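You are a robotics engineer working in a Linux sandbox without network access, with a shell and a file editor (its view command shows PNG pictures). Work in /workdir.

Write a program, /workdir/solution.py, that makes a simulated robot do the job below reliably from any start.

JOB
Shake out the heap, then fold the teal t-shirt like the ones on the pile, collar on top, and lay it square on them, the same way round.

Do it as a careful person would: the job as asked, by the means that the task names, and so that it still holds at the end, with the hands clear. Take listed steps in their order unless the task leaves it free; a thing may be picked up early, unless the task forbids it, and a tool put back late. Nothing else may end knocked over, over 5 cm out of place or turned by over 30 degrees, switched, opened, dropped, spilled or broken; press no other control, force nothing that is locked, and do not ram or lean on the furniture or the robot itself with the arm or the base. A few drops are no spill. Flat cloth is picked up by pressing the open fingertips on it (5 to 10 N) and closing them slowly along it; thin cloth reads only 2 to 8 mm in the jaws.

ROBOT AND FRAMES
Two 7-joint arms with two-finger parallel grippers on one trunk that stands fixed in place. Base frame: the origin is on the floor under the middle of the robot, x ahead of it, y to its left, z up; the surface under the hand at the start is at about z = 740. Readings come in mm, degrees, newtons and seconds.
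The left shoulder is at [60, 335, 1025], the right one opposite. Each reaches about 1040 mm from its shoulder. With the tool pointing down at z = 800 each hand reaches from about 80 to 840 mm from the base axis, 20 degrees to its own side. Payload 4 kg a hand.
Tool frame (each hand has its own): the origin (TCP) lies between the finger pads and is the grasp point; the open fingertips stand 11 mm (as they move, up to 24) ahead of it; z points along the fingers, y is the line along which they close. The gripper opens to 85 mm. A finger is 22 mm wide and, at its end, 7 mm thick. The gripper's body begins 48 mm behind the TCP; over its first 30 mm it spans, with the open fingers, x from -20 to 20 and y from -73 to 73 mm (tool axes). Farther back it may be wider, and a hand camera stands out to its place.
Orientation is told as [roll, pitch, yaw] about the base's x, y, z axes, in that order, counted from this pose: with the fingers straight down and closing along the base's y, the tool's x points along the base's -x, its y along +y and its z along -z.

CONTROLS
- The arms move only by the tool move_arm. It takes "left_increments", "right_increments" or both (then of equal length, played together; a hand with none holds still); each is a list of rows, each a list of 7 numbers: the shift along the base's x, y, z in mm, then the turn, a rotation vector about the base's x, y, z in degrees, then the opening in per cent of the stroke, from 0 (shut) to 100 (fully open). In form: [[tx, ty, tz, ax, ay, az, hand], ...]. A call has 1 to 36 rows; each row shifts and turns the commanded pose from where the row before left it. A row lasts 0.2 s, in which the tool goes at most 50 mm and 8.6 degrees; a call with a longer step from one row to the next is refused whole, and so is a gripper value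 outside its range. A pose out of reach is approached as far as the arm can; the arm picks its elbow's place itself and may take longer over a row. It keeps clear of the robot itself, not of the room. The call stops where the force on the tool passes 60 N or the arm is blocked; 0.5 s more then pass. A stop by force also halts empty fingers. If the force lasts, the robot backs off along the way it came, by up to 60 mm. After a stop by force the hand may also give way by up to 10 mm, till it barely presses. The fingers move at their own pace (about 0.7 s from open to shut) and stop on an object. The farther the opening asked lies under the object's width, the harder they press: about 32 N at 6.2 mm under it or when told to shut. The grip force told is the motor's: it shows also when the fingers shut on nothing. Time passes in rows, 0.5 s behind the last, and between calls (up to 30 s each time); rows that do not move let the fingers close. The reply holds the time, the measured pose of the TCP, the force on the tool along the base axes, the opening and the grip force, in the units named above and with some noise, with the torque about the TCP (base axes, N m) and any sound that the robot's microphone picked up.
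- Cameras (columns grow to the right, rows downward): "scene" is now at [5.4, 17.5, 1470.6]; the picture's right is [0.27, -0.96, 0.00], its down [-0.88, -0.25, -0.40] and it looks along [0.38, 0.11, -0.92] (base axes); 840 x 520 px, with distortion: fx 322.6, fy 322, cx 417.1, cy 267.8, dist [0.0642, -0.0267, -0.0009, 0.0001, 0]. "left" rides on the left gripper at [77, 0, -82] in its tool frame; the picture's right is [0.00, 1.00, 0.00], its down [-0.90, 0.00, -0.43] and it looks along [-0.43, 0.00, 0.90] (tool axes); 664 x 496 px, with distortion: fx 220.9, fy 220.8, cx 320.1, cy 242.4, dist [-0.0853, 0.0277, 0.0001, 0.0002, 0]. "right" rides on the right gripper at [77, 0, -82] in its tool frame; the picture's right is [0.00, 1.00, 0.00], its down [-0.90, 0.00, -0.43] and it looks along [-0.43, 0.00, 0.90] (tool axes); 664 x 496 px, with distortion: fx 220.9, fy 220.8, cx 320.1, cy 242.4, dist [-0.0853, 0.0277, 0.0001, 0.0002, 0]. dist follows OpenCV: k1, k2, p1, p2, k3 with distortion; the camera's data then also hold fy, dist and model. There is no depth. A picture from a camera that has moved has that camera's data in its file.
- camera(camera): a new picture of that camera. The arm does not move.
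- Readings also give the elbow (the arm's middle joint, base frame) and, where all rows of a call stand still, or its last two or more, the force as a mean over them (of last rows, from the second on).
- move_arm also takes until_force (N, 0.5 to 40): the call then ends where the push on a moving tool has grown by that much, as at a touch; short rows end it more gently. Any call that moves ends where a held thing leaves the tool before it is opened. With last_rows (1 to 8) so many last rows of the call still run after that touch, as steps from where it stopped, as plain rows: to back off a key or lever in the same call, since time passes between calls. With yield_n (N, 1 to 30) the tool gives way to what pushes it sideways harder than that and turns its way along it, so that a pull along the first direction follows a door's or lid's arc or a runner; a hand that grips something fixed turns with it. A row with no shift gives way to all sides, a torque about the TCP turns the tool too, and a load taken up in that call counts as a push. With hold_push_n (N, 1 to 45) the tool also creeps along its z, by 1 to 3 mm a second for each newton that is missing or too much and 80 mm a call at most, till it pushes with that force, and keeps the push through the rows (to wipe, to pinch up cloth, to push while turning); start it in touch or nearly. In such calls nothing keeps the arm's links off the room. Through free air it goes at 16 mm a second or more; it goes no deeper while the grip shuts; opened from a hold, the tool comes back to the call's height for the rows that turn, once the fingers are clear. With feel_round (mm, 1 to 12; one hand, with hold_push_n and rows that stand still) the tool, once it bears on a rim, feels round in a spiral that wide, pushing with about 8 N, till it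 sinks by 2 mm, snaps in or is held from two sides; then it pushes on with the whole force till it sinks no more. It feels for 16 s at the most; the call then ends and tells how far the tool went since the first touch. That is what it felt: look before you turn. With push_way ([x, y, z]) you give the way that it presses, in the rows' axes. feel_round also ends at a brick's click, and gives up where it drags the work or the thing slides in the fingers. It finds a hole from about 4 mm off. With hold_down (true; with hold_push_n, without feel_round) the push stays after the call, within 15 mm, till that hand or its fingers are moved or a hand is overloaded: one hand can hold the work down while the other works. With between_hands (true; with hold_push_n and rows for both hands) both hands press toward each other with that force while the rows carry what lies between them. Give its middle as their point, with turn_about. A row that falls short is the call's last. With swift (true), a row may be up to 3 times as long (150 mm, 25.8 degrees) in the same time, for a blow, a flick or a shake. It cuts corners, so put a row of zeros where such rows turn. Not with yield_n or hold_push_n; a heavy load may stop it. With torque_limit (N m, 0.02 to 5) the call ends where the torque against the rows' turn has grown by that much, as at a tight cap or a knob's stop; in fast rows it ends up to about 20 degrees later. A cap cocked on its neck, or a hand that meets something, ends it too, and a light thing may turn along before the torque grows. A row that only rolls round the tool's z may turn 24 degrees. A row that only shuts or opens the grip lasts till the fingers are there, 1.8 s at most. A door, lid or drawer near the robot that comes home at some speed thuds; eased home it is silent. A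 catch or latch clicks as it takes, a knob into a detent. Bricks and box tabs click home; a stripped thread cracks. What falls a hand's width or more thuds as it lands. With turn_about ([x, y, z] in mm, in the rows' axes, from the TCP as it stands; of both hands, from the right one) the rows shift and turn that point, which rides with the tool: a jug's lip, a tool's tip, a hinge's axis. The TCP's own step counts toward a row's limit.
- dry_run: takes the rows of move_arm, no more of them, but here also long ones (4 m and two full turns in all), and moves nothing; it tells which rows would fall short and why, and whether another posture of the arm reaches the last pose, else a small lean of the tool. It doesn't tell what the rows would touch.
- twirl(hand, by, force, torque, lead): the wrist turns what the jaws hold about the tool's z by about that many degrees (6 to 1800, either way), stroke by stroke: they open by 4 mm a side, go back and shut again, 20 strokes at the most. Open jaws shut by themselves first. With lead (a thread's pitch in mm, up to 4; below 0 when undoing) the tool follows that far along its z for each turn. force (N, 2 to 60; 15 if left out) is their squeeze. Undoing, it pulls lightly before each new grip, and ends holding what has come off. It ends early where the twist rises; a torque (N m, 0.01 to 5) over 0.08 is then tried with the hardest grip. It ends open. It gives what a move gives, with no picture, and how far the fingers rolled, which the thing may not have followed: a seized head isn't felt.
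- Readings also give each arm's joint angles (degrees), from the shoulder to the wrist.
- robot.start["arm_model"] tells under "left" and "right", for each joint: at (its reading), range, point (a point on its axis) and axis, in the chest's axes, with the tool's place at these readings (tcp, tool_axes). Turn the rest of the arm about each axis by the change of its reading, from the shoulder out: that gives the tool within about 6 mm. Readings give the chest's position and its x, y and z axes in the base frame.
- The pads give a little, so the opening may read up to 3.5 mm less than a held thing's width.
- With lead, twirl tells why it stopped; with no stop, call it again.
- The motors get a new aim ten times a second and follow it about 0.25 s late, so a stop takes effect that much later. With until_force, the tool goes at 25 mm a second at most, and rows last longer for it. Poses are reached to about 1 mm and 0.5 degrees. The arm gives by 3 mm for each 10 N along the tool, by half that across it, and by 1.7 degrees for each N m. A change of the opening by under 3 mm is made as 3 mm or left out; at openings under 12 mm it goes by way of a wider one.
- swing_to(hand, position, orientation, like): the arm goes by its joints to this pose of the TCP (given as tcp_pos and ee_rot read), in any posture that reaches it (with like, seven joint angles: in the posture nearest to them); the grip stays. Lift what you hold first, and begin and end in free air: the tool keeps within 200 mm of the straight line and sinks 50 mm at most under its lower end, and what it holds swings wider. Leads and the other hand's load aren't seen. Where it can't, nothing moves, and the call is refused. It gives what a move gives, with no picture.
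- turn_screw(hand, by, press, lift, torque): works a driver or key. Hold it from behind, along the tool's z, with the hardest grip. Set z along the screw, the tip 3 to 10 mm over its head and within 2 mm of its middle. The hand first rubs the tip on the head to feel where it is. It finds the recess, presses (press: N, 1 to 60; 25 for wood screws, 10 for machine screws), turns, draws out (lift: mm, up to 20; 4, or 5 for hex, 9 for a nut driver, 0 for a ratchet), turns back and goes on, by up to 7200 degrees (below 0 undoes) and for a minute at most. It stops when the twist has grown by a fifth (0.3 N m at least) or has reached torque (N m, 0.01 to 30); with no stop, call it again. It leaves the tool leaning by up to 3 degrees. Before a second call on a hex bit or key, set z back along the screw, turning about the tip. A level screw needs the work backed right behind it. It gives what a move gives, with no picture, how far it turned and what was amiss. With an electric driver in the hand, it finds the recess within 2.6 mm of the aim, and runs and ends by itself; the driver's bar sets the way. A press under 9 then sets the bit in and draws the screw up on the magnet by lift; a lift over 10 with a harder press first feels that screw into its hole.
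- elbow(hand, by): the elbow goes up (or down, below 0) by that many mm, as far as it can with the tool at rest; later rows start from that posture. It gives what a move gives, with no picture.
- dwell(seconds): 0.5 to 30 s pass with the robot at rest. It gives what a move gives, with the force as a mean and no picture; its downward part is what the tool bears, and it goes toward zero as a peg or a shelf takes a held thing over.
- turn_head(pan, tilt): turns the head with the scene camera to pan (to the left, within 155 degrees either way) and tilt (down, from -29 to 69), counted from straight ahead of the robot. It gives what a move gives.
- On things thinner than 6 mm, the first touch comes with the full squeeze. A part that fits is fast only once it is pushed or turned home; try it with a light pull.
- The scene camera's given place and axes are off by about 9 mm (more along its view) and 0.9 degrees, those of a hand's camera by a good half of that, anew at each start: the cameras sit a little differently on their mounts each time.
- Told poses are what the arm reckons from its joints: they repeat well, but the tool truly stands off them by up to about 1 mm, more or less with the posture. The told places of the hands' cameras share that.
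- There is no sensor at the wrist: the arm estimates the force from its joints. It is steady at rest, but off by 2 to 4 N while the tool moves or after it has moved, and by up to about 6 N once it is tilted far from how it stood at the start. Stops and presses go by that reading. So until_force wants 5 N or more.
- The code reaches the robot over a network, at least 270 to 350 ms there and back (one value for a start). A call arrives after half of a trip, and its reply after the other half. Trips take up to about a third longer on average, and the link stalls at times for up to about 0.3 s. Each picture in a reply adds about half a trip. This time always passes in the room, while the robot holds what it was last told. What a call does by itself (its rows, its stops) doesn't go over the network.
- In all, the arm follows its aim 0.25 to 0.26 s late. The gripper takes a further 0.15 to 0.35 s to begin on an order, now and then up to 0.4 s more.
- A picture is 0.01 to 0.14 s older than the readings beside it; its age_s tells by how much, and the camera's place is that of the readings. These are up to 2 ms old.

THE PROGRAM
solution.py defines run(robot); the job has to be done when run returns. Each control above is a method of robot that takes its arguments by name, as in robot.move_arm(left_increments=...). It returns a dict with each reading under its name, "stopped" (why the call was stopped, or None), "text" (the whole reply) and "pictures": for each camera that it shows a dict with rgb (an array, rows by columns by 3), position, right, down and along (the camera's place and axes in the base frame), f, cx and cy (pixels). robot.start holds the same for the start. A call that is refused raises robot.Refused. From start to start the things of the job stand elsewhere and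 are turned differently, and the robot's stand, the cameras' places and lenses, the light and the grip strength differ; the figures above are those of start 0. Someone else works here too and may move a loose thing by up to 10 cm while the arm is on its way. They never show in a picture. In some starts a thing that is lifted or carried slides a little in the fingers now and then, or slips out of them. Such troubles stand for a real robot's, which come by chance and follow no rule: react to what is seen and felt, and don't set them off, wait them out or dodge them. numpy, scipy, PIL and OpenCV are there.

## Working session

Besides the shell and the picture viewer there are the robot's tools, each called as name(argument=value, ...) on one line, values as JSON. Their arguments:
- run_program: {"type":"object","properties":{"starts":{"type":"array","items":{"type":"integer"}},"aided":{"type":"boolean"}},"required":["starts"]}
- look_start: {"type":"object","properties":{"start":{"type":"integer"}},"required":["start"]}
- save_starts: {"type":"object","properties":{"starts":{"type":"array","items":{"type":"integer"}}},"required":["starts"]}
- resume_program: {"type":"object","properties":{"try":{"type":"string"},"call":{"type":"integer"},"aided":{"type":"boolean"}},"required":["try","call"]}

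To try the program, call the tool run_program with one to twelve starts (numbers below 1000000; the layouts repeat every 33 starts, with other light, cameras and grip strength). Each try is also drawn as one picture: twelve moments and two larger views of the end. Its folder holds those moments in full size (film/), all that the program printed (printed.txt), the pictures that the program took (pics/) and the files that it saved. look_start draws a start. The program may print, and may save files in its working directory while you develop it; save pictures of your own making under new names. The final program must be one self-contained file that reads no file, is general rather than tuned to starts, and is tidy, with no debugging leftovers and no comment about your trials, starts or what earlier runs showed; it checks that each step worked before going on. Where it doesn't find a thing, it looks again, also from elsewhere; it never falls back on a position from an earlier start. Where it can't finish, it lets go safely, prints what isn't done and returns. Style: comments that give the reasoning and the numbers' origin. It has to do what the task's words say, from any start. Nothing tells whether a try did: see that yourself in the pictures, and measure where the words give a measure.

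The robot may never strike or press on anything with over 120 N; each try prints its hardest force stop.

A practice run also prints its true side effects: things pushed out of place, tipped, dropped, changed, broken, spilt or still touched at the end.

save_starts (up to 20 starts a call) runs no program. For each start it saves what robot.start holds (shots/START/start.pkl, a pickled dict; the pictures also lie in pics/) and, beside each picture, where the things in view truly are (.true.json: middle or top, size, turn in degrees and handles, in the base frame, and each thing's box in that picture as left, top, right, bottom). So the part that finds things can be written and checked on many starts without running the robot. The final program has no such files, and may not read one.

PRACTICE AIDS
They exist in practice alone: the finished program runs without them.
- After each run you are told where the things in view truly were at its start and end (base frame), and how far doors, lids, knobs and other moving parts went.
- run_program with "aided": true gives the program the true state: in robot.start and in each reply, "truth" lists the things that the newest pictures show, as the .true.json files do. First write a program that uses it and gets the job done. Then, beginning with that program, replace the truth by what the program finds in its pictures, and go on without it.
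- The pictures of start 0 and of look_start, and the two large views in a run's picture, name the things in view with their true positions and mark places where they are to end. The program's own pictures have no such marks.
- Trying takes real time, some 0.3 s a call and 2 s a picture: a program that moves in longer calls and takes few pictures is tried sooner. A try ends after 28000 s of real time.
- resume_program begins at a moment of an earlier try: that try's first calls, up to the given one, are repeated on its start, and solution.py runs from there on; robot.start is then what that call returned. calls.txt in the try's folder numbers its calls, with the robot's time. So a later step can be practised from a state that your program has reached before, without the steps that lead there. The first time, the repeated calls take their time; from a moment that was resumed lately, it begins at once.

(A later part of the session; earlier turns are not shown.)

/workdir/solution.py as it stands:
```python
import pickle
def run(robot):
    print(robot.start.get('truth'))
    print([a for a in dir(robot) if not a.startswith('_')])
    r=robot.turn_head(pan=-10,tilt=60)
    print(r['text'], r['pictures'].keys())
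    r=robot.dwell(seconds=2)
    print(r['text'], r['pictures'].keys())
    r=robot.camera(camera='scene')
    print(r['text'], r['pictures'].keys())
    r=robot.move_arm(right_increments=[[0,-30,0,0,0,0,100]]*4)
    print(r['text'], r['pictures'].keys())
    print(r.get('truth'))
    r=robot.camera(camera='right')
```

View /workdir/runs/004_start0/film.png

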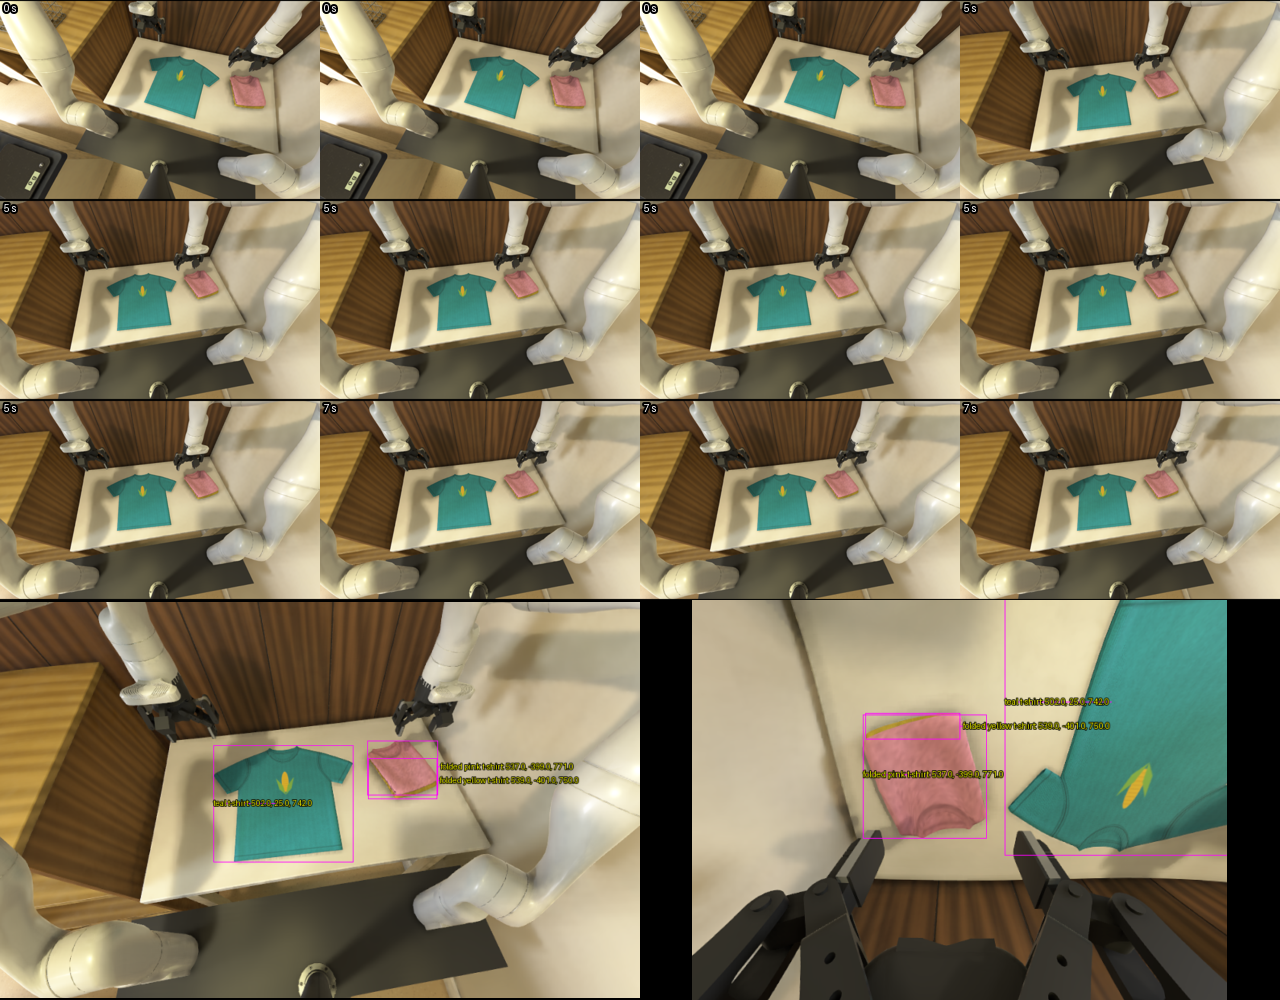

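```bash
cd /workdir; ls -R runs/004_start0; cat runs/004_start0/calls.txt; head -c 1500 runs/004_start0/printed.txt
```

```text
runs/004_start0:
calls.txt
film
film.png
pics
printed.txt
solution.py

runs/004_start0/film:
00_0s.png
01_0s.png
02_0s.png
03_5s.png
04_5s.png
05_5s.png
06_5s.png
07_5s.png
08_5s.png
09_7s.png
10_7s.png
11_7s.png

runs/004_start0/pics:
000_left.json
000_left.png
000_right.json
000_right.png
000_scene.json
000_scene.png
003_scene.json
003_scene.png
005_right.json
005_right.png
1 1.5 s turn_head
2 4.3 s dwell
3 4.7 s camera
4 6.5 s move_arm
5 6.8 s camera
[{'name': 'teal t-shirt', 'centre': [502.0, 25.0, 742.0], 'corners': [[629.0, 271.0, 743.0], [279.0, 202.0, 742.0], [263.0, -131.0, 742.0], [605.0, -233.0, 743.0]], 'top_z': 749.0, 'own_corners': [[279.0, 202.0, 742.0], [263.0, -131.0, 742.0], [605.0, -233.0, 743.0], [629.0, 271.0, 743.0]], 'lies_open': 1.0, 'neck': [705.0, 15.0, 742.0]}, {'name': 'folded pink t-shirt', 'centre': [537.0, -399.0, 771.0], 'size': [189.0, 229.0, 21.0], 'yaw': -76.0, 'tilt': 0, 'foot_top_z': [761.0, 782.0]}, {'name': 'folded yellow t-shirt', 'centre': [539.0, -401.0, 750.0], 'size': [189.0, 229.0, 21.0], 'yaw': -78.0, 'tilt': 0, 'foot_top_z': [738.0, 762.0]}]
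['Refused', 'start']
clock: 1.5
left_tcp_pos: [500.6, 211.4, 1042.4]
left_ee_rot: [0.0, -0.1, 0.0]
left_force: [0.0, 0.1, -0.3]
left_ft_torque: [0.0, 0.0, 0.0]
left_finger_gap: 85.3
left_grasp_force: 0.0
left_joint angles: [-5.3, 23.8, -30.9, 80.7, 12.2, 78.8, 154.2]
left_elbow: [225.0, 351.8, 1411.0]
right_tcp_pos: [487.6, -240.0, 987.9]
right_ee_rot: [0.0, 0.0, 0.0]
right_force: [0.0, 0.0, 0.0]
right_ft_torque: [-0.01, 0.0, 0.0]
right_finger_gap: 85.3
right_grasp_force: 0.1
right_joint angles: [-26.7, 33.4, -62.1, 90.9, 30.3, 74.3, 140.0]
right_elbow: [259.0, -440.0, 1378.8]
chest position: [-0.2, 0.0, 1024.8]
chest axes: [[1.0, 0.0, 0.0], [0.0, 1.0, 0.0], [0.0, 0.0, 1.0]]
head pan, tilt: [-10.0, 59.9] dict_keys([])
clock: 4.3
left_tcp_pos: [500.6, 211.4, 1042.4]
left_ee_rot: [0.0, -0.1, 0.0]
left_force: [-0.1, 0.0, -0.1]
left_mean force: 
```

```bash
cd /workdir; cat > dev/vis.py <<'E'
import pickle,cv2,numpy as np,json
def load(p):
    c=json.load(open(p[:-4]+'.json')); c={k:(np.array(v) if isinstance(v,list) else v) for k,v in c.items()}
    c['rgb']=cv2.cvtColor(cv2.imread(p),cv2.COLOR_BGR2RGB); return c
def project(c,P):
    d=np.asarray(P,float)-c['position']
    z=d@c['along']; x=d@c['right']/z; y=d@c['down']/z
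    k1,k2,p1,p2,k3=c['dist']; r2=x*x+y*y
    g=1+k1*r2+k2*r2**2+k3*r2**3
    u=c['f']*(x*g+2*p1*x*y+p2*(r2+2*x*x))+c['cx']; v=c['fy']*(y*g+p1*(r2+2*y*y)+2*p2*x*y)+c['cy']
    bad=(z<=1)|(r2>3.2)
    return np.where(bad,-99,u),np.where(bad,-99,v)
def ortho(c,z=742,x0=100,x1=900,y0=-800,y1=600,s=1.0,grid=True):
    xs=np.arange(x1,x0,-s); ys=np.arange(y1,y0,-s)
    X,Y=np.meshgrid(xs,ys,indexing='ij')
    u,v=project(c,np.stack([X,Y,np.full_like(X,z)],-1))
    im=cv2.remap(c['rgb'],u.astype('f4'),v.astype('f4'),cv2.INTER_CUBIC)
    im=cv2.cvtColor(im,cv2.COLOR_RGB2BGR)
    if grid:
        for x in range(int(np.ceil(x0/100))*100,int(x1)+1,100):
            for y in range(int(np.ceil(y0/100))*100,int(y1)+1,100):
                cv2.drawMarker(im,(int((y1-y)/s),int((x1-x)/s)),(0,0,255),0,7)
            cv2.putText(im,str(x),(0,int((x1-x)/s)+4),0,.4,(0,0,255))
        for y in range(int(np.ceil(y0/100))*100,int(y1)+1,100):
            cv2.putText(im,str(y),(int((y1-y)/s)-12,12),0,.4,(0,0,255))
    return im
E
cd dev; python3 -c "
from vis import *
a=ortho(load('../runs/004_start0/pics/003_scene.png'))
b=ortho(load('../runs/004_start0/pics/005_right.png'),z=778,x0=380,x1=700,y0=-580,y1=-230,s=0.5)
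d=pickle.load(open('../shots/0/start.pkl','rb'))
c=ortho(d['pictures']['left'],z=742,x0=240,x1=752,y0=-260,y1=300,s=0.8)
print(a.shape,b.shape,c.shape)
cv2.imwrite('o.png',np.vstack([a,np.hstack([b,c])]))
"
```

```text
(800, 1400, 3) (640, 700, 3) (640, 700, 3)
```

View /workdir/dev/o.png

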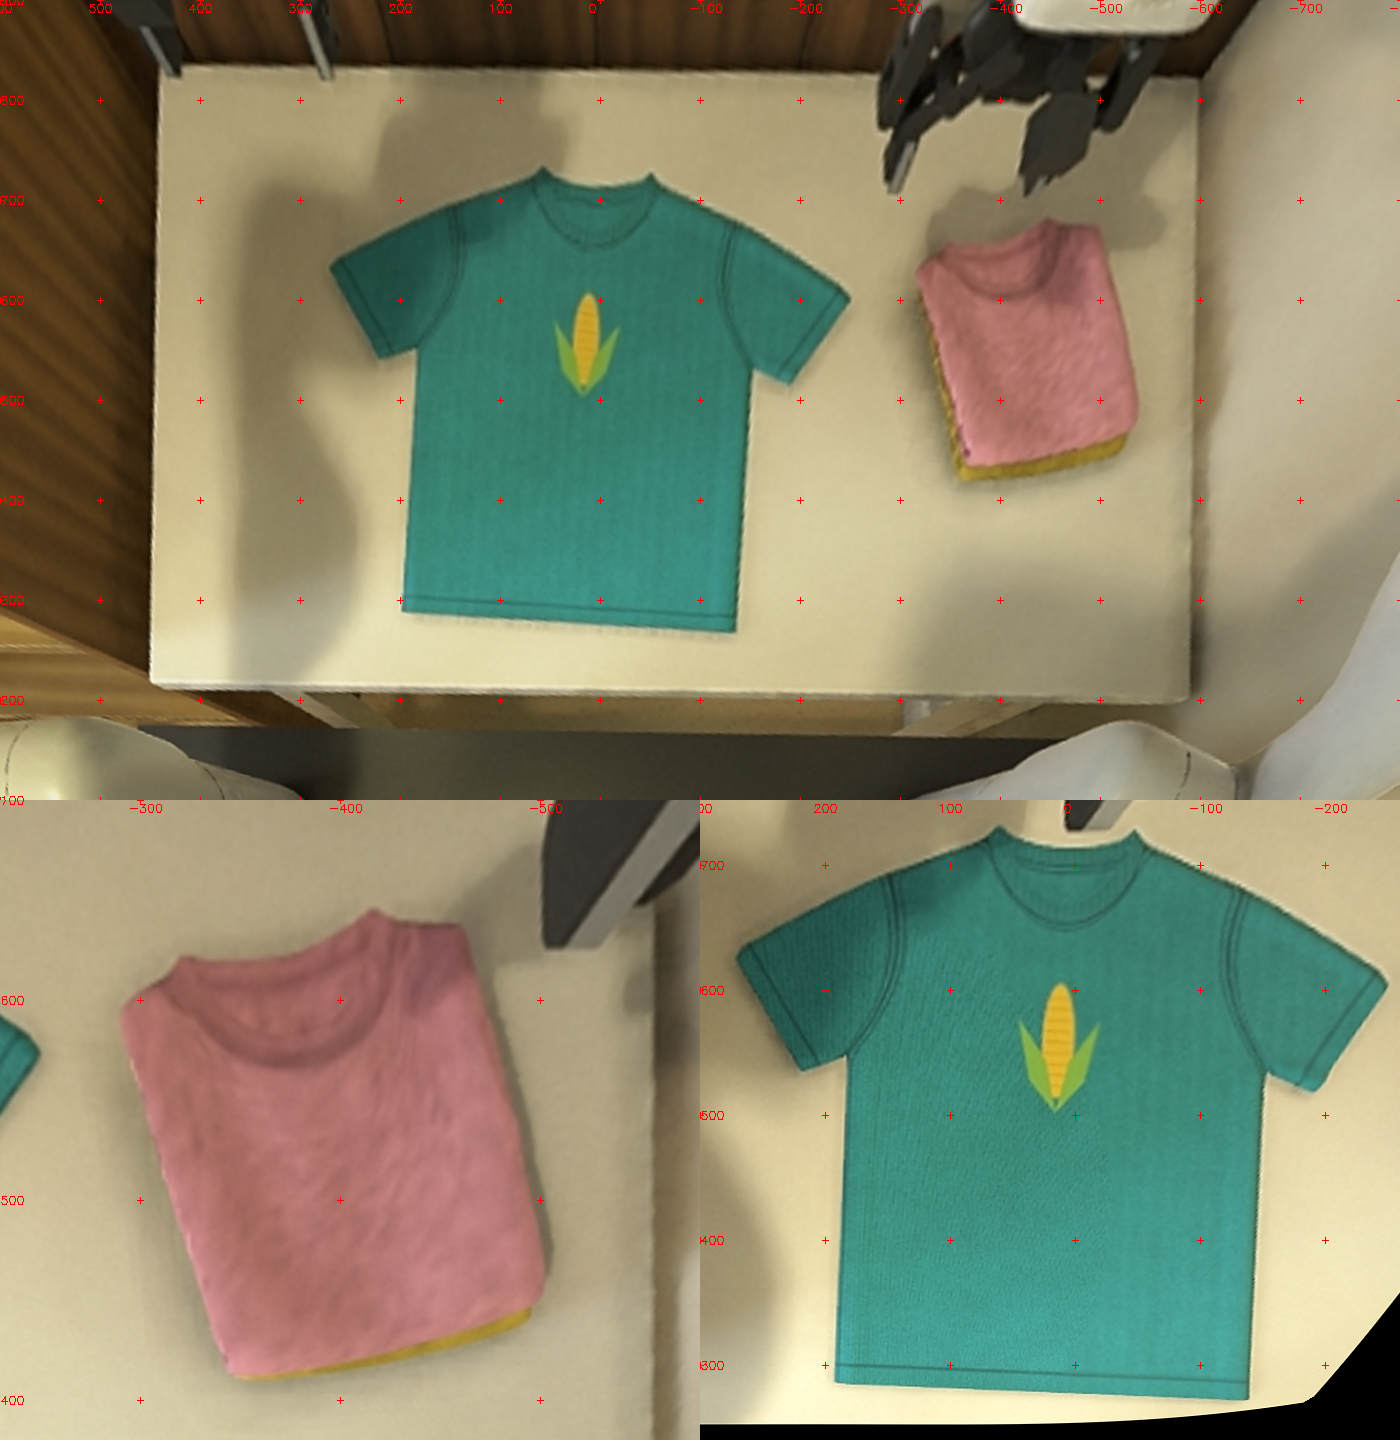

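```bash
cd /workdir/dev; cat > lib0.py <<'E'
import time, pickle
import numpy as np, cv2
from scipy.spatial.transform import Rotation as Rot
DOWN = Rot.from_matrix(np.diag([-1.,1,-1]))
HANDS=('left','right')
def ori(yaw=0, lean=(0,0)):
    """yaw about z, then lean: fingers tipped toward the horizontal vector lean (deg)"""
    return Rot.from_rotvec([lean[1],-lean[0],0],degrees=True)*Rot.from_euler('z',yaw,degrees=True)
class Arms:
    def __init__(s,robot):
        s.r=robot; s.last=robot.start; s.p={}; s.R={}; s.g={}
        s.sync()
        for h in HANDS:
            gap=s.last[h+'_finger_gap']; s.g[h]=0 if gap<10 else min(100,gap/0.85)
        s.t0=time.time()
    def sync(s,hands=HANDS):
        for h in hands:
            s.p[h]=np.array(s.last[h+'_tcp_pos'],float); s.R[h]=Rot.from_euler('xyz',s.last[h+'_ee_rot'],degrees=True)
    def log(s,tag):
        l=s.last
        print(f"[{l['clock']:.1f}s {time.time()-s.t0:.0f}r] {tag} {l.get('stopped') or ''}",*[f"\n   {h[0]} p{l[h+'_tcp_pos']} e{np.round(np.array(l[h+'_tcp_pos'])-s.p[h],1).tolist()} r{l[h+'_ee_rot']} f{l[h+'_force']} gap{l[h+'_finger_gap']} gf{l[h+'_grasp_force']} j{np.round(l[h+'_joint angles']).astype(int).tolist()}" for h in HANDS],flush=True)
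    def play(s,rows,**kw):
        n=len(next(iter(rows.values())))
        for i in range(0,n,36):
            s.last=s.r.move_arm(**{h+'_increments':[list(map(float,x)) for x in r[i:i+36]] for h,r in rows.items()},**kw)
            if s.last['stopped']:
                print('STOP',s.last['stopped']); s.sync(rows.keys()); return False
        if 'hold_push_n' in kw or 'until_force' in kw: s.sync(rows.keys())
        return True
    def go(s,step=45,turn=8,**paths):
        """paths: hand -> list of (pos, R, grip); None keeps"""
        kw={k:paths.pop(k) for k in list(paths) if k not in HANDS}
        rows={h:[] for h in paths}
        for k in range(len(next(iter(paths.values())))):
            d={};n=1
            for h,path in paths.items():
                p,R,g=path[k]
                p=s.p[h] if p is None else np.array(p,float); R=s.R[h] if R is None else R; g=s.g[h] if g is None else g
                dp=p-s.p[h]; dr=(R*s.R[h].inv()).as_rotvec(degrees=True)
                n=max(n,int(np.ceil(np.linalg.norm(dp)/step-1e-6)),int(np.ceil(np.linalg.norm(dr)/turn-1e-6)))
                d[h]=(dp,dr,g); s.p[h],s.R[h],s.g[h]=p,R,g
            for h,(dp,dr,g) in d.items(): rows[h]+=[[*dp/n,*dr/n,g]]*n
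        return s.play(rows,**kw)
    def shot(s,*cams):
        for c in cams: r=s.r.camera(camera=c)
        if r.get('truth'): print('   truth',{k:v for k,v in r['truth'][0].items() if k in('centre','own_corners','top_z','lies_open','neck')})
        return r
def shirt_frame(t):
    c=np.array(t['own_corners'])[:,:2]; hem=(c[0]+c[1])/2; u=np.array(t['neck'][:2])-hem; u/=np.linalg.norm(u)
    return hem,u,np.array([-u[1],u[0]])
E
cat > e1.py <<'E'
def run(robot):
    A=Arms(robot)
    hem,u,v=shirt_frame(robot.start['truth'][0]); ang=np.degrees(np.arctan2(u[1],u[0]))
    robot.turn_head(pan=0,tilt=55)
    P={'left':hem+u*400+v*130,'right':hem+u*400-v*130}
    Y={'left':ang+90,'right':ang-90}
    A.go(**{h:[([*P[h],820],ori(Y[h]),45),([*P[h],775],None,None)] for h in HANDS}); A.log('above')
    A.shot('left')
    A.play({h:[[0,0,0,0,0,0,45]]*6 for h in HANDS},hold_push_n=7); A.log('pressed'); print(A.last['text'])
    A.play({h:[[0,0,0,0,0,0,g] for g in (40,35,30,25,20,15,10,5,0,0,0)] for h in HANDS},hold_push_n=7); A.log('shut'); print(A.last['text'])
    A.g={h:0 for h in HANDS}
    A.shot('left')
    A.go(step=20,**{h:[([*P[h],830],None,0)] for h in HANDS}); A.log('up')
    A.shot('left','scene')
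    A.go(step=35,**{h:[([*(P[h]-u*100),1240],ori(Y[h],(50,0)),0)] for h in HANDS}); A.log('hang')
    robot.turn_head(pan=0,tilt=40)
    A.shot('left','scene')
E
cat lib0.py e1.py > ../solution.py
```

```text
(no output)
```

run_program(starts=[0], aided=true)

```text
start 0: the program ran to its end; ended at 22 s after 13 calls; force stops 0; side effects: kid tee is still touched; picture: runs/005_start0/film.png
truly, at the start (base frame, mm): teal t-shirt middle [502.0, 25.0, 742.0], its own corners (two of the hem, then the upper outer ends) [[279.0, 202.0, 742.0], [263.0, -131.0, 742.0], [605.0, -233.0, 743.0], [629.0, 271.0, 743.0]], the middle of its top edge [705.0, 15.0, 742.0], 100% lying open; folded pink t-shirt middle [537.0, -399.0, 771.0], turned -76.0 degrees; folded yellow t-shirt middle [539.0, -401.0, 750.0], turned -78.0 degrees
truly, at the end (base frame, mm): teal t-shirt middle [589.0, 23.0, 1061.0], its own corners (two of the hem, then the upper outer ends) [[598.0, 183.0, 834.0], [577.0, -134.0, 834.0], [517.0, -155.0, 1133.0], [559.0, 181.0, 1122.0]], the middle of its top edge [606.0, 20.0, 1237.0], 13% lying open
chest axes: [[1.0, 0.0, 0.0004], [0.0, 1.0, 0.0], [-0.0004, 0.0, 1.0]]
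head pan, tilt: [0.1, 55.1]
[12.3s 30r] shut  
   l p[677.6, 145.8, 766.4] e[0.0, 0.0, 0.0] r[-0.3, 0.2, 87.3] f[-0.1, 0.1, 6.3] gap4.1 gf32.0 j[14, 61, -6, 58, 6, 61, 73] 
   r p[664.2, -111.5, 766.3] e[0.0, 0.0, 0.0] r[0.0, 0.2, -92.8] f[-0.7, 0.5, 6.9] gap3.1 gf31.9 j[10, 64, -25, 58, 25, 63, 54]
clock: 12.3
left_tcp_pos: [677.6, 145.8, 766.4]
left_ee_rot: [-0.3, 0.2, 87.3]
left_force: [-0.1, 0.1, 6.3]
left_mean force: [-1.07, 0.12, 7.28]
left_ft_torque: [-0.03, 0.01, 0.06]
left_finger_gap: 4.1
left_grasp_force: 32.0
left_joint angles: [13.8, 61.3, -6.2, 57.9, 6.1, 60.8, 73.0]
left_elbow: [419.0, 246.9, 1227.1]
right_tcp_pos: [664.2, -111.5, 766.3]
right_ee_rot: [0.0, 0.2, -92.8]
right_force: [-0.7, 0.5, 6.9]
right_mean force: [-0.91, 0.62, 7.32]
right_ft_torque: [-0.31, 0.32, -0.18]
right_finger_gap: 3.1
right_grasp_force: 31.9
right_joint angles: [9.6, 63.7, -25.4, 57.6, 25.3, 63.3, 53.8]
right_elbow: [432.0, -274.1, 1212.8]
left joints allow a turn about the tool's z of: [120.0, -280.0]
right joints allow a turn about the tool's z of: [260.0, -130.0]
chest position: [-0.5, 0.0, 1024.8]
chest axes: [[1.0, 0.0, 0.0003], [0.0, 1.0, 0.0], [-0.0003, 0.0, 1.0]]
head pan, tilt: [0.1, 55.1]
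   truth {'centre': [518.0, 24.0, 743.0], 'top_z': 761.0, 'own_corners': [[296.0, 202.0, 742.0], [280.0, -131.0, 742.0], [622.0, -232.0, 745.0], [648.0, 269.0, 744.0]], 'lies_open': 1.0, 'neck': [703.0, 15.0, 747.0]}
[14.4s 48r] up  
   l p[675.7, 147.5, 825.5] e[-1.0, 1.0, -4.5] r[-0.1, 0.2, 87.3] f[-0.1, 0.1, -1.1] gap3.7 gf31.4 j[14, 57, -7, 56, 6, 67, 73] 
   r p[663.6, -113.8, 824.9] e[-0.8, -0.6, -5.1] r[-0.1, 0.2, -92.8] f[-0.5, 1.5, -2.0] gap3.1 gf32.0 j[9, 59, -26, 56, 24, 70, 55]
   truth {'centre': [530.0, 22.0, 755.0], 'top_z': 819.0, 'own_corners': [[310.0, 199.0, 742.0], [295.0, -134.0, 742.0], [645.0, -224.0, 753.0], [666.0, 259.0, 754.0]], 'lies_open': 0.94, 'neck': [697.0, 15.0, 804.0]}
[19.1s 88r] hang  
   l p[575.7, 152.5, 1235.3] e[-1.1, 1.3, -4.7] r[-49.7, -2.3, 88.3] f[-0.5, 1.1, -0.8] gap3.7 gf31.7 j[30, 2, -3, 89, 34, 48, 47] 
   r p[564.1, -108.8, 1233.8] e[-0.4, -0.3, -6.2] r[50.1, 1.9, -91.8] f[-0.7, -0.2, -2.8] gap3.1 gf31.5 j[19, 6, -23, 87, 42, 54, 31]
   truth {'centre': [589.0, 23.0, 1061.0], 'top_z': 1251.0, 'own_corners': [[599.0, 184.0, 834.0], [577.0, -134.0, 834.0], [516.0, -156.0, 1134.0], [559.0, 181.0, 1122.0]], 'lies_open': 0.13, 'neck': [606.0, 20.0, 1237.0]}
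```

```bash
cd /workdir; d=$(ls -d runs/* | tail -1); cat $d/calls.txt; ls $d/pics | grep png; grep -v -E "^(chest|head|left_|right_|clock)" $d/printed.txt
```

```text
1 1.4 s turn_head
2 4.8 s move_arm
3 5.1 s camera
4 7.3 s move_arm
5 12.3 s move_arm
6 12.6 s camera
7 14.4 s move_arm
8 14.8 s camera
9 15.3 s camera
10 19.1 s move_arm
11 20.5 s turn_head
12 20.8 s camera
13 21.3 s camera
000_left.png
000_right.png
000_scene.png
003_left.png
008_left.png
010_left.png
011_scene.png
015_left.png
016_scene.png
[4.8s 3r] above  
   l p[678.5, 146.0, 777.7] e[1.8, -0.5, 2.7] r[-0.3, 0.0, 87.2] f[0.4, 0.3, 1.7] gap38.8 gf0.1 j[14, 61, -6, 57, 6, 62, 73] 
   r p[664.9, -112.0, 776.9] e[0.5, 1.2, 1.9] r[0.2, 0.1, -93.0] f[1.9, 1.2, 0.9] gap38.4 gf0.1 j[10, 63, -26, 57, 25, 64, 54]
   truth {'centre': [502.0, 25.0, 742.0], 'top_z': 749.0, 'own_corners': [[279.0, 202.0, 742.0], [263.0, -131.0, 742.0], [605.0, -233.0, 743.0], [629.0, 271.0, 743.0]], 'lies_open': 1.0, 'neck': [705.0, 15.0, 742.0]}
[7.3s 9r] pressed  
   l p[677.6, 146.7, 764.9] e[0.0, 0.0, 0.0] r[-0.1, 0.0, 87.0] f[-1.4, 0.7, 6.5] gap39.1 gf1.6 j[14, 62, -6, 58, 6, 61, 73] 
   r p[664.3, -112.6, 764.4] e[0.0, 0.0, 0.0] r[0.0, 0.1, -92.8] f[0.2, -0.2, 7.5] gap38.8 gf1.6 j[10, 64, -25, 58, 25, 63, 54]
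left joints allow a turn about the tool's z of: [120.0, -280.0]
right joints allow a turn about the tool's z of: [260.0, -130.0]
[12.3s 30r] shut  
   l p[677.6, 145.8, 766.4] e[0.0, 0.0, 0.0] r[-0.3, 0.2, 87.3] f[-0.1, 0.1, 6.3] gap4.1 gf32.0 j[14, 61, -6, 58, 6, 61, 73] 
   r p[664.2, -111.5, 766.3] e[0.0, 0.0, 0.0] r[0.0, 0.2, -92.8] f[-0.7, 0.5, 6.9] gap3.1 gf31.9 j[10, 64, -25, 58, 25, 63, 54]
left joints allow a turn about the tool's z of: [120.0, -280.0]
right joints allow a turn about the tool's z of: [260.0, -130.0]
   truth {'centre': [518.0, 24.0, 743.0], 'top_z': 761.0, 'own_corners': [[296.0, 202.0, 742.0], [280.0, -131.0, 742.0], [622.0, -232.0, 745.0], [648.0, 269.0, 744.0]], 'lies_open': 1.0, 'neck': [703.0, 15.0, 747.0]}
[14.4s 48r] up  
   l p[675.7, 147.5, 825.5] e[-1.0, 1.0, -4.5] r[-0.1, 0.2, 87.3] f[-0.1, 0.1, -1.1] gap3.7 gf31.4 j[14, 57, -7, 56, 6, 67, 73] 
   r p[663.6, -113.8, 824.9] e[-0.8, -0.6, -5.1] r[-0.1, 0.2, -92.8] f[-0.5, 1.5, -2.0] gap3.1 gf32.0 j[9, 59, -26, 56, 24, 70, 55]
   truth {'centre': [530.0, 22.0, 755.0], 'top_z': 819.0, 'own_corners': [[310.0, 199.0, 742.0], [295.0, -134.0, 742.0], [645.0, -224.0, 753.0], [666.0, 259.0, 754.0]], 'lies_open': 0.94, 'neck': [697.0, 15.0, 804.0]}
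[19.1s 88r] hang  
   l p[575.7, 152.5, 1235.3] e[-1.1, 1.3, -4.7] r[-49.7, -2.3, 88.3] f[-0.5, 1.1, -0.8] gap3.7 gf31.7 j[30, 2, -3, 89, 34, 48, 47] 
   r p[564.1, -108.8, 1233.8] e[-0.4, -0.3, -6.2] r[50.1, 1.9, -91.8] f[-0.7, -0.2, -2.8] gap3.1 gf31.5 j[19, 6, -23, 87, 42, 54, 31]
   truth {'centre': [589.0, 23.0, 1061.0], 'top_z': 1251.0, 'own_corners': [[599.0, 184.0, 834.0], [577.0, -134.0, 834.0], [516.0, -156.0, 1134.0], [559.0, 181.0, 1122.0]], 'lies_open': 0.13, 'neck': [606.0, 20.0, 1237.0]}
```

```bash
cd /workdir/dev; cat > sheet.py <<'E'
"""sheet.py RUN [spec ...]  spec: NNN (raw) | NNNo (ortho) ; default all but the start pictures"""
import sys,glob,os
from vis import *
run=glob.glob(f'/workdir/runs/{sys.argv[1]}*')[0]
specs=sys.argv[2:] or [os.path.basename(p)[:3] for p in sorted(glob.glob(run+'/pics/*.png')) if '000_' not in p]
W,H=560,420;ims=[]
for s in specs:
    p=glob.glob(f'{run}/pics/{s[:3]}_*.png')[0]; c=load(p)
    if s[3:]=='o': im=ortho(c,x0=190,x1=850,y0=-560,y1=320,s=880/W)
    elif s[3:]=='s': im=ortho(c,x0=260,x1=800,y0=-360,y1=360,s=720/W)
    elif s[3:]=='p': im=ortho(c,z=785,x0=270,x1=720,y0=-680,y1=-80,s=600/W)
    else:
        im=cv2.cvtColor(c['rgb'],cv2.COLOR_RGB2BGR)
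        if 'scene' in p: im=im[20:440,140:700] if s[3:]!='f' else im
    im=cv2.resize(im,(W,H),interpolation=cv2.INTER_AREA); cv2.putText(im,os.path.basename(p)[:-4],(5,H-8),0,.6,(255,255,255),2); ims.append(im)
n=3 if len(ims)>4 or len(ims)==3 else 2
while len(ims)%n: ims.append(ims[0]*0)
cv2.imwrite('/workdir/dev/s.jpg',np.vstack([np.hstack(ims[i:i+n]) for i in range(0,len(ims),n)]),[1,90])
E
python3 sheet.py 005
```

```text
(no output)
```

View /workdir/dev/s.jpg

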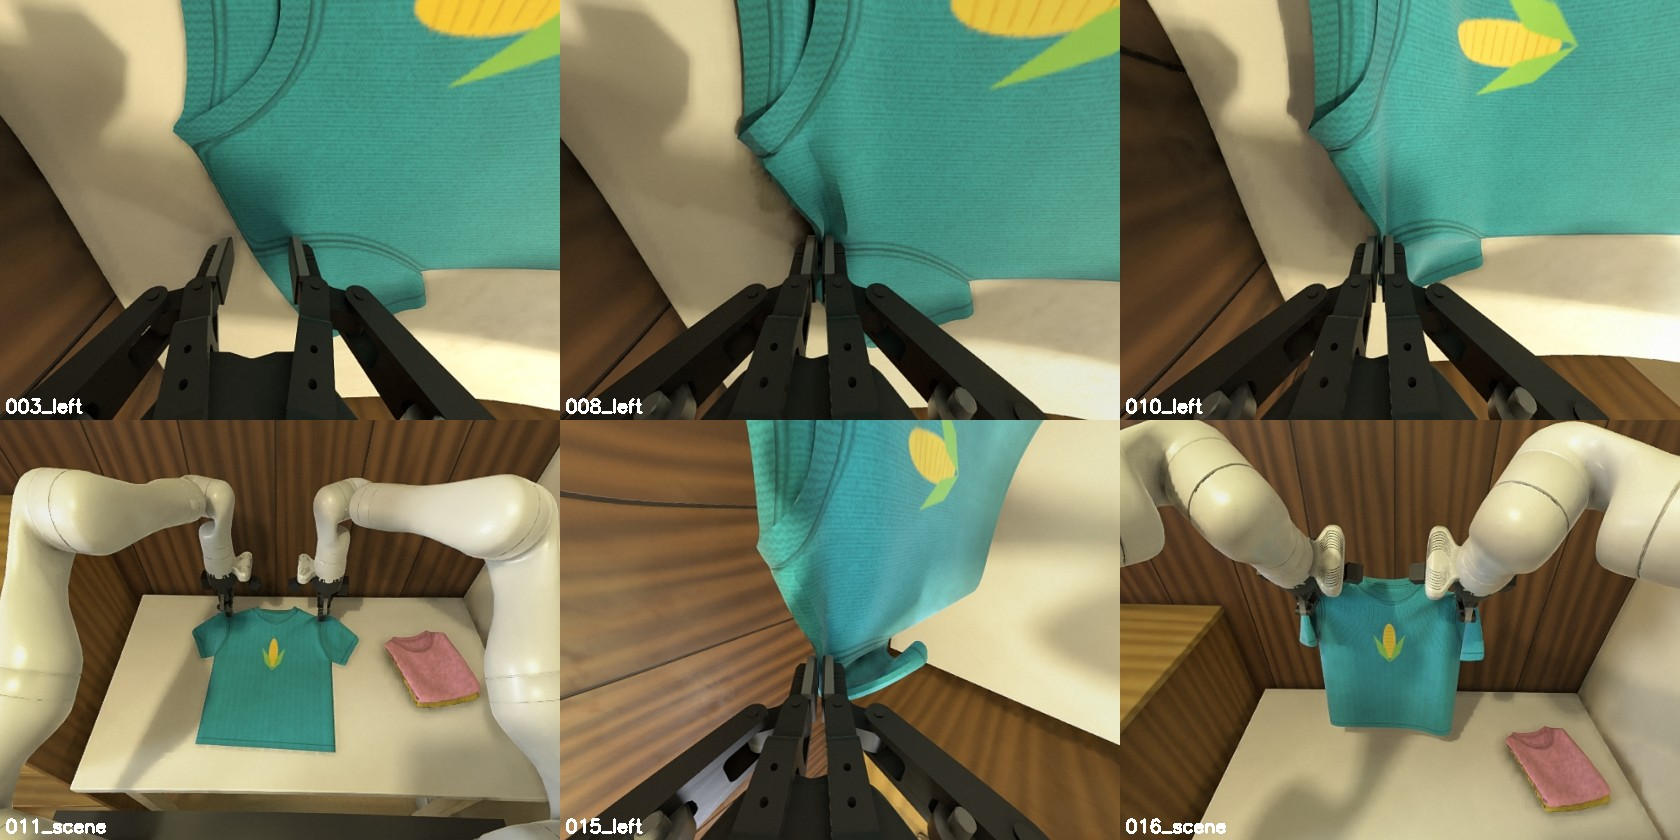

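```bash
cd /workdir/dev; cat > e2.py <<'E'
def run(robot):
    A=Arms(robot)
    Y={'left':90,'right':-90}; S={'left':1,'right':-1}; yc=30
    def at(x,z,lean,g=0): return {h:([x,yc+S[h]*130,z],ori(Y[h],(lean,0)),g) for h in HANDS}
    def seq(*ws,**kw): return A.go(**{h:[w[h] for w in ws] for h in HANDS},**kw)
    seq(at(560,1250,55)); 
    A.play({h:[[40,0,-30,0,0,0,0],[-40,0,30,0,0,0,0]]*3+[[0]*7]*3 for h in HANDS}); A.log('shaken'); A.shot('scene')
    seq(at(750,1190,60),at(750,1160,60),step=25); A.log('far'); A.shot('scene')
    seq(at(720,1125,60),at(560,970,50),step=25); A.log('half'); A.shot('scene')
    robot.turn_head(pan=0,tilt=60)
    seq(at(370,800,30),at(310,778,30),step=25); A.log('down'); A.shot('scene','left')
    seq(at(310,778,30,30),at(310,778,30,30),at(285,800,30,30),at(270,860,30,30),step=20); A.log('released')
    A.go(left=[([330,330,1000],ori(90),45)],right=[([330,-330,1000],ori(-90),45)]); A.log('clear'); A.shot('scene')
E
cat lib0.py e2.py > ../solution.py
```

```text
(no output)
```

resume_program(try="005_start0", call=13, aided=true)

```text
start 0: the program ran to its end; ended at 46 s after 14 calls; force stops 0; side effects: none; picture: runs/006_start0/film.png
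truly, at the start (base frame, mm): teal t-shirt middle [502.0, 25.0, 742.0], its own corners (two of the hem, then the upper outer ends) [[279.0, 202.0, 742.0], [263.0, -131.0, 742.0], [605.0, -233.0, 743.0], [629.0, 271.0, 743.0]], the middle of its top edge [705.0, 15.0, 742.0], 100% lying open; folded pink t-shirt middle [537.0, -399.0, 771.0], turned -76.0 degrees; folded yellow t-shirt middle [539.0, -401.0, 750.0], turned -78.0 degrees
truly, at the end (base frame, mm): teal t-shirt middle [530.0, 29.0, 745.0], its own corners (two of the hem, then the upper outer ends) [[755.0, 193.0, 742.0], [752.0, -130.0, 750.0], [414.0, -161.0, 741.0], [451.0, 150.0, 741.0]], the middle of its top edge [337.0, 29.0, 742.0], 91% lying open; folded pink t-shirt middle [537.0, -399.0, 771.0], turned -76.0 degrees; folded yellow t-shirt middle [539.0, -401.0, 750.0], turned -78.0 degrees; potato middle [385.0, 738.0, 1076.0], turned 1.0 degrees
0], 'top_z': 1268.0, 'own_corners': [[585.0, 190.0, 850.0], [578.0, -128.0, 851.0], [525.0, -139.0, 1143.0], [551.0, 208.0, 1138.0]], 'lies_open': 0.13, 'neck': [599.0, 29.0, 1252.0]}
[28.7s 57r] far  
   l p[750.8, 160.2, 1159.2] e[0.8, 0.2, -0.8] r[-59.9, 0.1, 90.3] f[-0.2, 0.7, 0.8] gap3.1 gf31.6 j[28, 22, 9, 87, 49, 21, 30] 
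   r p[750.6, -100.1, 1160.1] e[0.6, -0.1, 0.1] r[59.8, -0.3, -89.9] f[0.3, 0.5, -1.6] gap3.1 gf31.8 j[18, 26, -16, 81, 67, 35, 16]
   truth {'centre': [769.0, 29.0, 989.0], 'top_z': 1180.0, 'own_corners': [[764.0, 189.0, 761.0], [757.0, -131.0, 764.0], [716.0, -143.0, 1056.0], [748.0, 205.0, 1047.0]], 'lies_open': 0.14, 'neck': [790.0, 29.0, 1165.0]}
[32.4s 90r] half  
   l p[560.1, 159.4, 969.8] e[0.1, -0.6, -0.2] r[-49.9, -0.1, 90.0] f[1.5, 2.0, 1.4] gap3.1 gf31.6 j[55, 19, 28, 127, 117, 17, -54] 
   r p[559.7, -100.4, 970.2] e[-0.3, -0.4, 0.2] r[49.9, 0.0, -89.9] f[0.3, -0.5, -0.4] gap3.1 gf31.7 j[32, 22, -12, 120, 97, 35, -36]
   truth {'centre': [619.0, 30.0, 826.0], 'top_z': 986.0, 'own_corners': [[774.0, 179.0, 742.0], [756.0, -130.0, 748.0], [517.0, -140.0, 866.0], [547.0, 195.0, 853.0]], 'lies_open': 0.48, 'neck': [600.0, 28.0, 968.0]}
[38.1s 140r] down  
   l p[374.6, 159.7, 803.7] e[64.6, -0.3, 25.7] r[-30.4, -0.1, 90.0] f[-1.1, 0.6, 0.5] gap3.1 gf31.6 j[16, 40, -44, 145, 110, 52, -66] 
   r p[369.7, -100.5, 799.5] e[59.7, -0.5, 21.5] r[29.8, -0.1, -90.1] f[0.1, 1.1, -0.6] gap3.1 gf31.4 j[40, 35, -21, 138, 103, 37, -66]
   truth {'centre': [532.0, 29.0, 751.0], 'top_z': 812.0, 'own_corners': [[755.0, 193.0, 742.0], [752.0, -130.0, 750.0], [414.0, -160.0, 741.0], [451.0, 151.0, 741.0]], 'lies_open': 0.84, 'neck': [405.0, 27.0, 794.0]}
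[42.2s 159r] released  
   l p[363.5, 158.8, 814.7] e[93.5, -1.2, -45.3] r[-30.1, -0.1, 90.0] f[0.6, 1.7, 1.6] gap25.8 gf0.1 j[1, 69, -86, 145, 98, 96, -56] 
   r p[344.8, -100.5, 822.2] e[74.8, -0.5, -37.8] r[29.9, 0.0, -90.1] f[0.1, -0.3, -1.0] gap25.2 gf0.0 j[43, 30, -22, 139, 95, 37, -62]
[45.5s 161r] clear  
   l p[422.3, 329.0, 954.7] e[92.3, -1.0, -45.3] r[0.1, 0.0, 89.9] f[0.3, 0.4, -1.3] gap38.1 gf0.2 j[-47, 64, -109, 108, 60, 99, 23] 
   r p[405.6, -330.2, 962.4] e[75.6, -0.2, -37.6] r[0.0, 0.4, -89.8] f[0.7, 0.6, -1.6] gap38.1 gf0.1 j[-54, 29, -76, 110, 30, 66, 57]
   truth {'centre': [530.0, 29.0, 745.0], 'top_z': 771.0, 'own_corners': [[755.0, 193.0, 742.0], [752.0, -130.0, 750.0], [414.0, -161.0, 741.0], [451.0, 150.0, 741.0]], 'lies_open': 0.91, 'neck': [337.0, 29.0, 742.0]}
```

```bash
cd /workdir; d=$(ls -d runs/* | tail -1); tail -1 $d/calls.txt; cd dev; python3 sheet.py $(basename $d)
```

```text
27 45.8 s camera
```

View /workdir/dev/s.jpg

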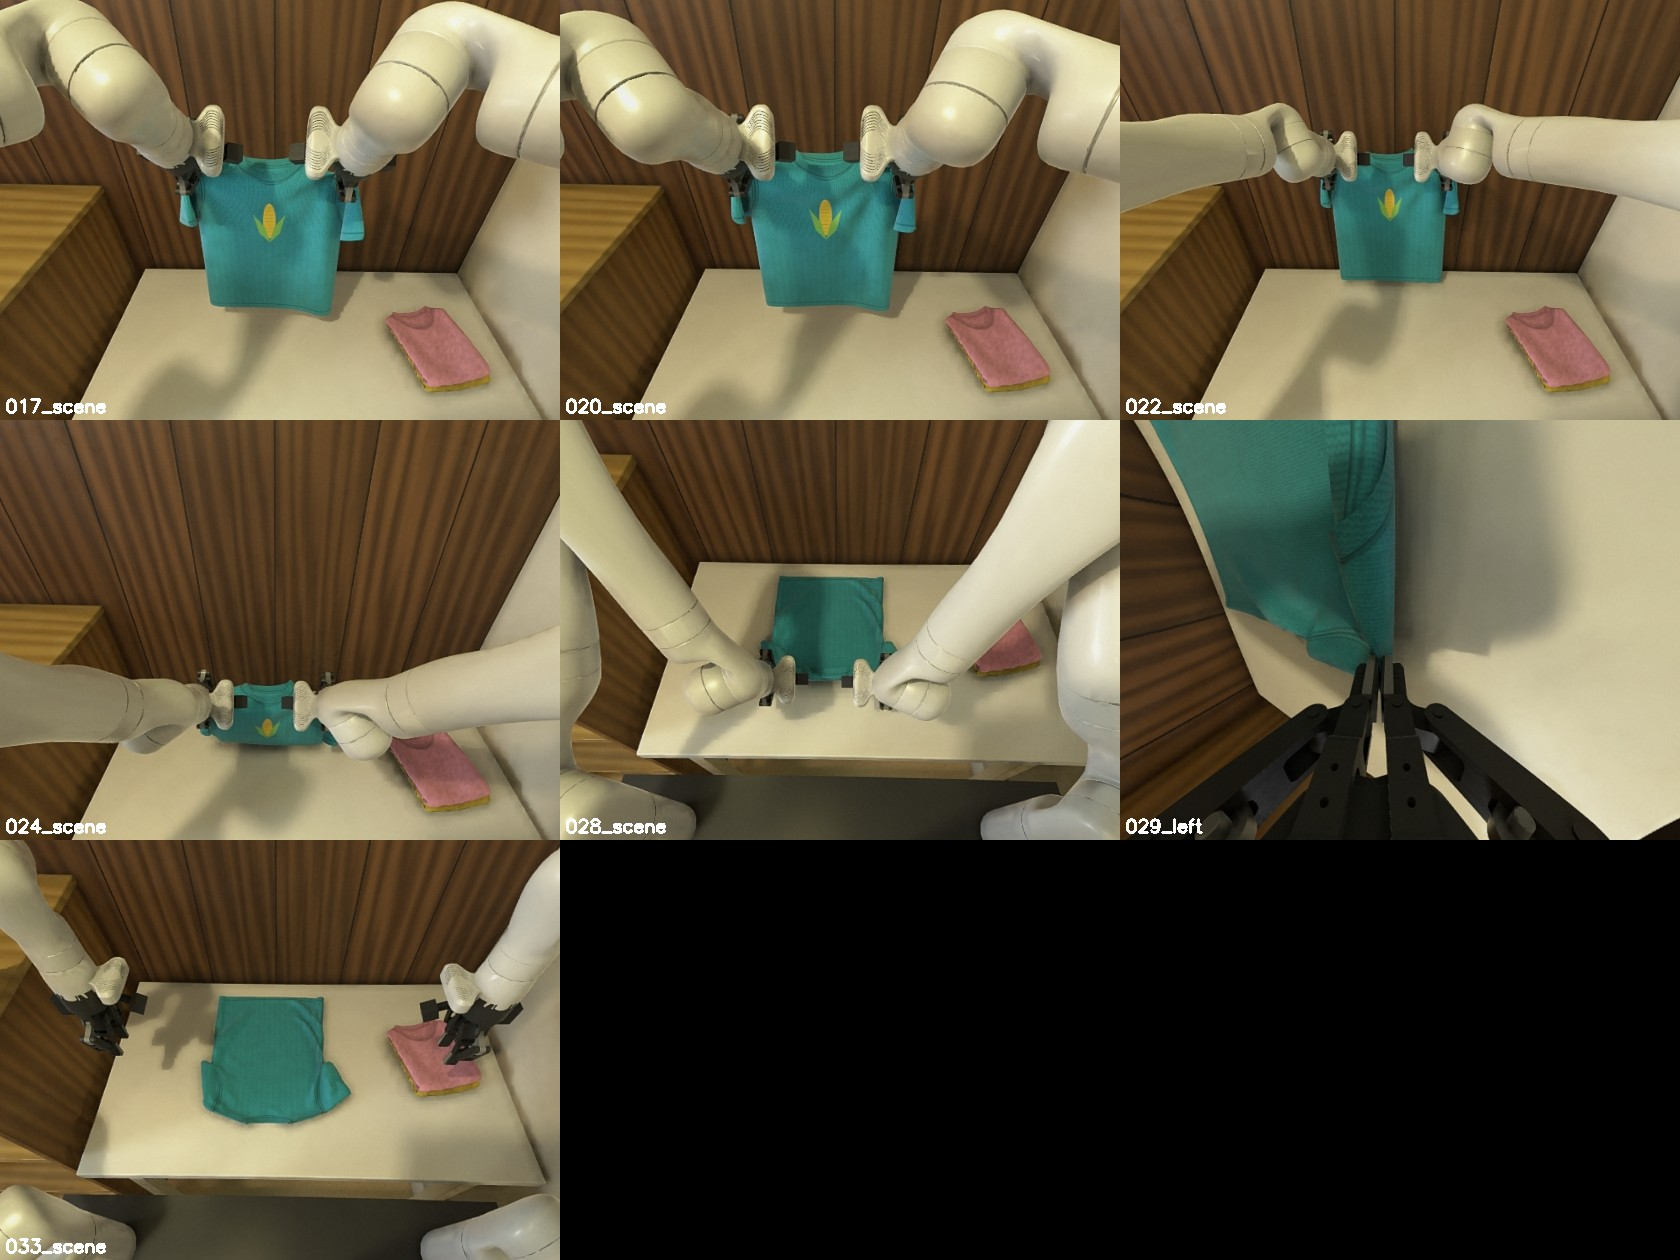

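```bash
cd /workdir/dev; cat >> lib0.py <<'E'
def unit(a): a=np.radians(a); return np.array([np.cos(a),np.sin(a)])
def near_angle(a,ref,period=180): return ref+(a-ref+period/2)%period-period/2
def pinch(A,spec,depth=22,w=36,push=7,z0=772,hover=815):
    """spec: hand -> (edge point, inward unit, yaw ref, lean). Inner finger stands still, the outer one sweeps."""
    g0=w/0.85; way={}
    for h,(e,n,yref,lean) in spec.items():
        yaw=near_angle(np.degrees(np.arctan2(n[1],n[0]))-90,yref)
        c=e+n*(depth-w/2)
        R=ori(yaw,lean); tip=R.apply([0,0,-22.])
        c=c-tip[:2]; dz=-tip[2]-22+11*np.sin(np.radians(np.hypot(*lean)))
        way[h]=[([*c,hover],R,g0),([*c,z0+dz],None,None)]
    A.go(**way); A.log('above')
    A.play({h:[[0,0,0,0,0,0,g0]]*3 for h in spec},hold_push_n=push); A.log('pressed')
    n=6; 
    A.play({h:[[*(spec[h][1]*(w-4)/2/n),0,0,0,0,g0*(1-(k+1)/n)] for k in range(n)]+[[0]*7]*2 for h in spec},hold_push_n=push)
    for h in spec: A.g[h]=0
    A.log('shut')
E
cat > e3.py <<'E'
def run(robot):
    A=Arms(robot); V=190
    hem,u,v=shirt_frame(robot.start['truth'][0])
    robot.turn_head(pan=0,tilt=50)
    Y={'left':90,'right':-90}; S={'left':1,'right':-1}; yc=30
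    e=28
    pinch(A,{h:(hem+u*381+v*V*S[h],-u*np.cos(np.radians(e))-v*S[h]*np.sin(np.radians(e)),Y[h],(0,0)) for h in HANDS})
    W=np.linalg.norm(A.p['left']-A.p['right'])/2
    def at(x,z,lean,g=0,w=W): return {h:([x,yc+S[h]*w,z],ori(Y[h]-S[h]*e,(lean,0)),g) for h in HANDS}
    def seq(*ws,**kw): return A.go(**{h:[w[h] for w in ws] for h in HANDS},**kw)
    A.go(step=20,**{h:[(A.p[h]+[0,0,40],None,0)] for h in HANDS}); A.log('up')
    seq(at(560,1200,30)); A.log('hang'); A.shot('scene','left')
    A.play({h:[[30,0,-35,0,0,0,0],[-30,0,35,0,0,0,0]]*2+[[0]*7]*2 for h in HANDS}); A.log('shaken'); A.shot('scene')
    seq(at(765,1150,45),at(765,1115,45),at(735,1080,40),at(560,930,10),step=35); A.log('half'); A.shot('scene','left')
    seq(at(410,800,0),at(350,780,0),at(350,772,0),step=30); A.log('down'); A.shot('left')
    seq(at(350,772,0,30),at(350,772,0,30),at(345,800,0,30),at(345,860,0,30),step=20); A.log('released')
    A.go(left=[([400,330,1050],ori(0),45)],right=[([400,-330,1050],ori(0),45)]); A.log('clear'); A.shot('scene')
E
cat lib0.py e3.py > ../solution.py
```

```text
(no output)
```

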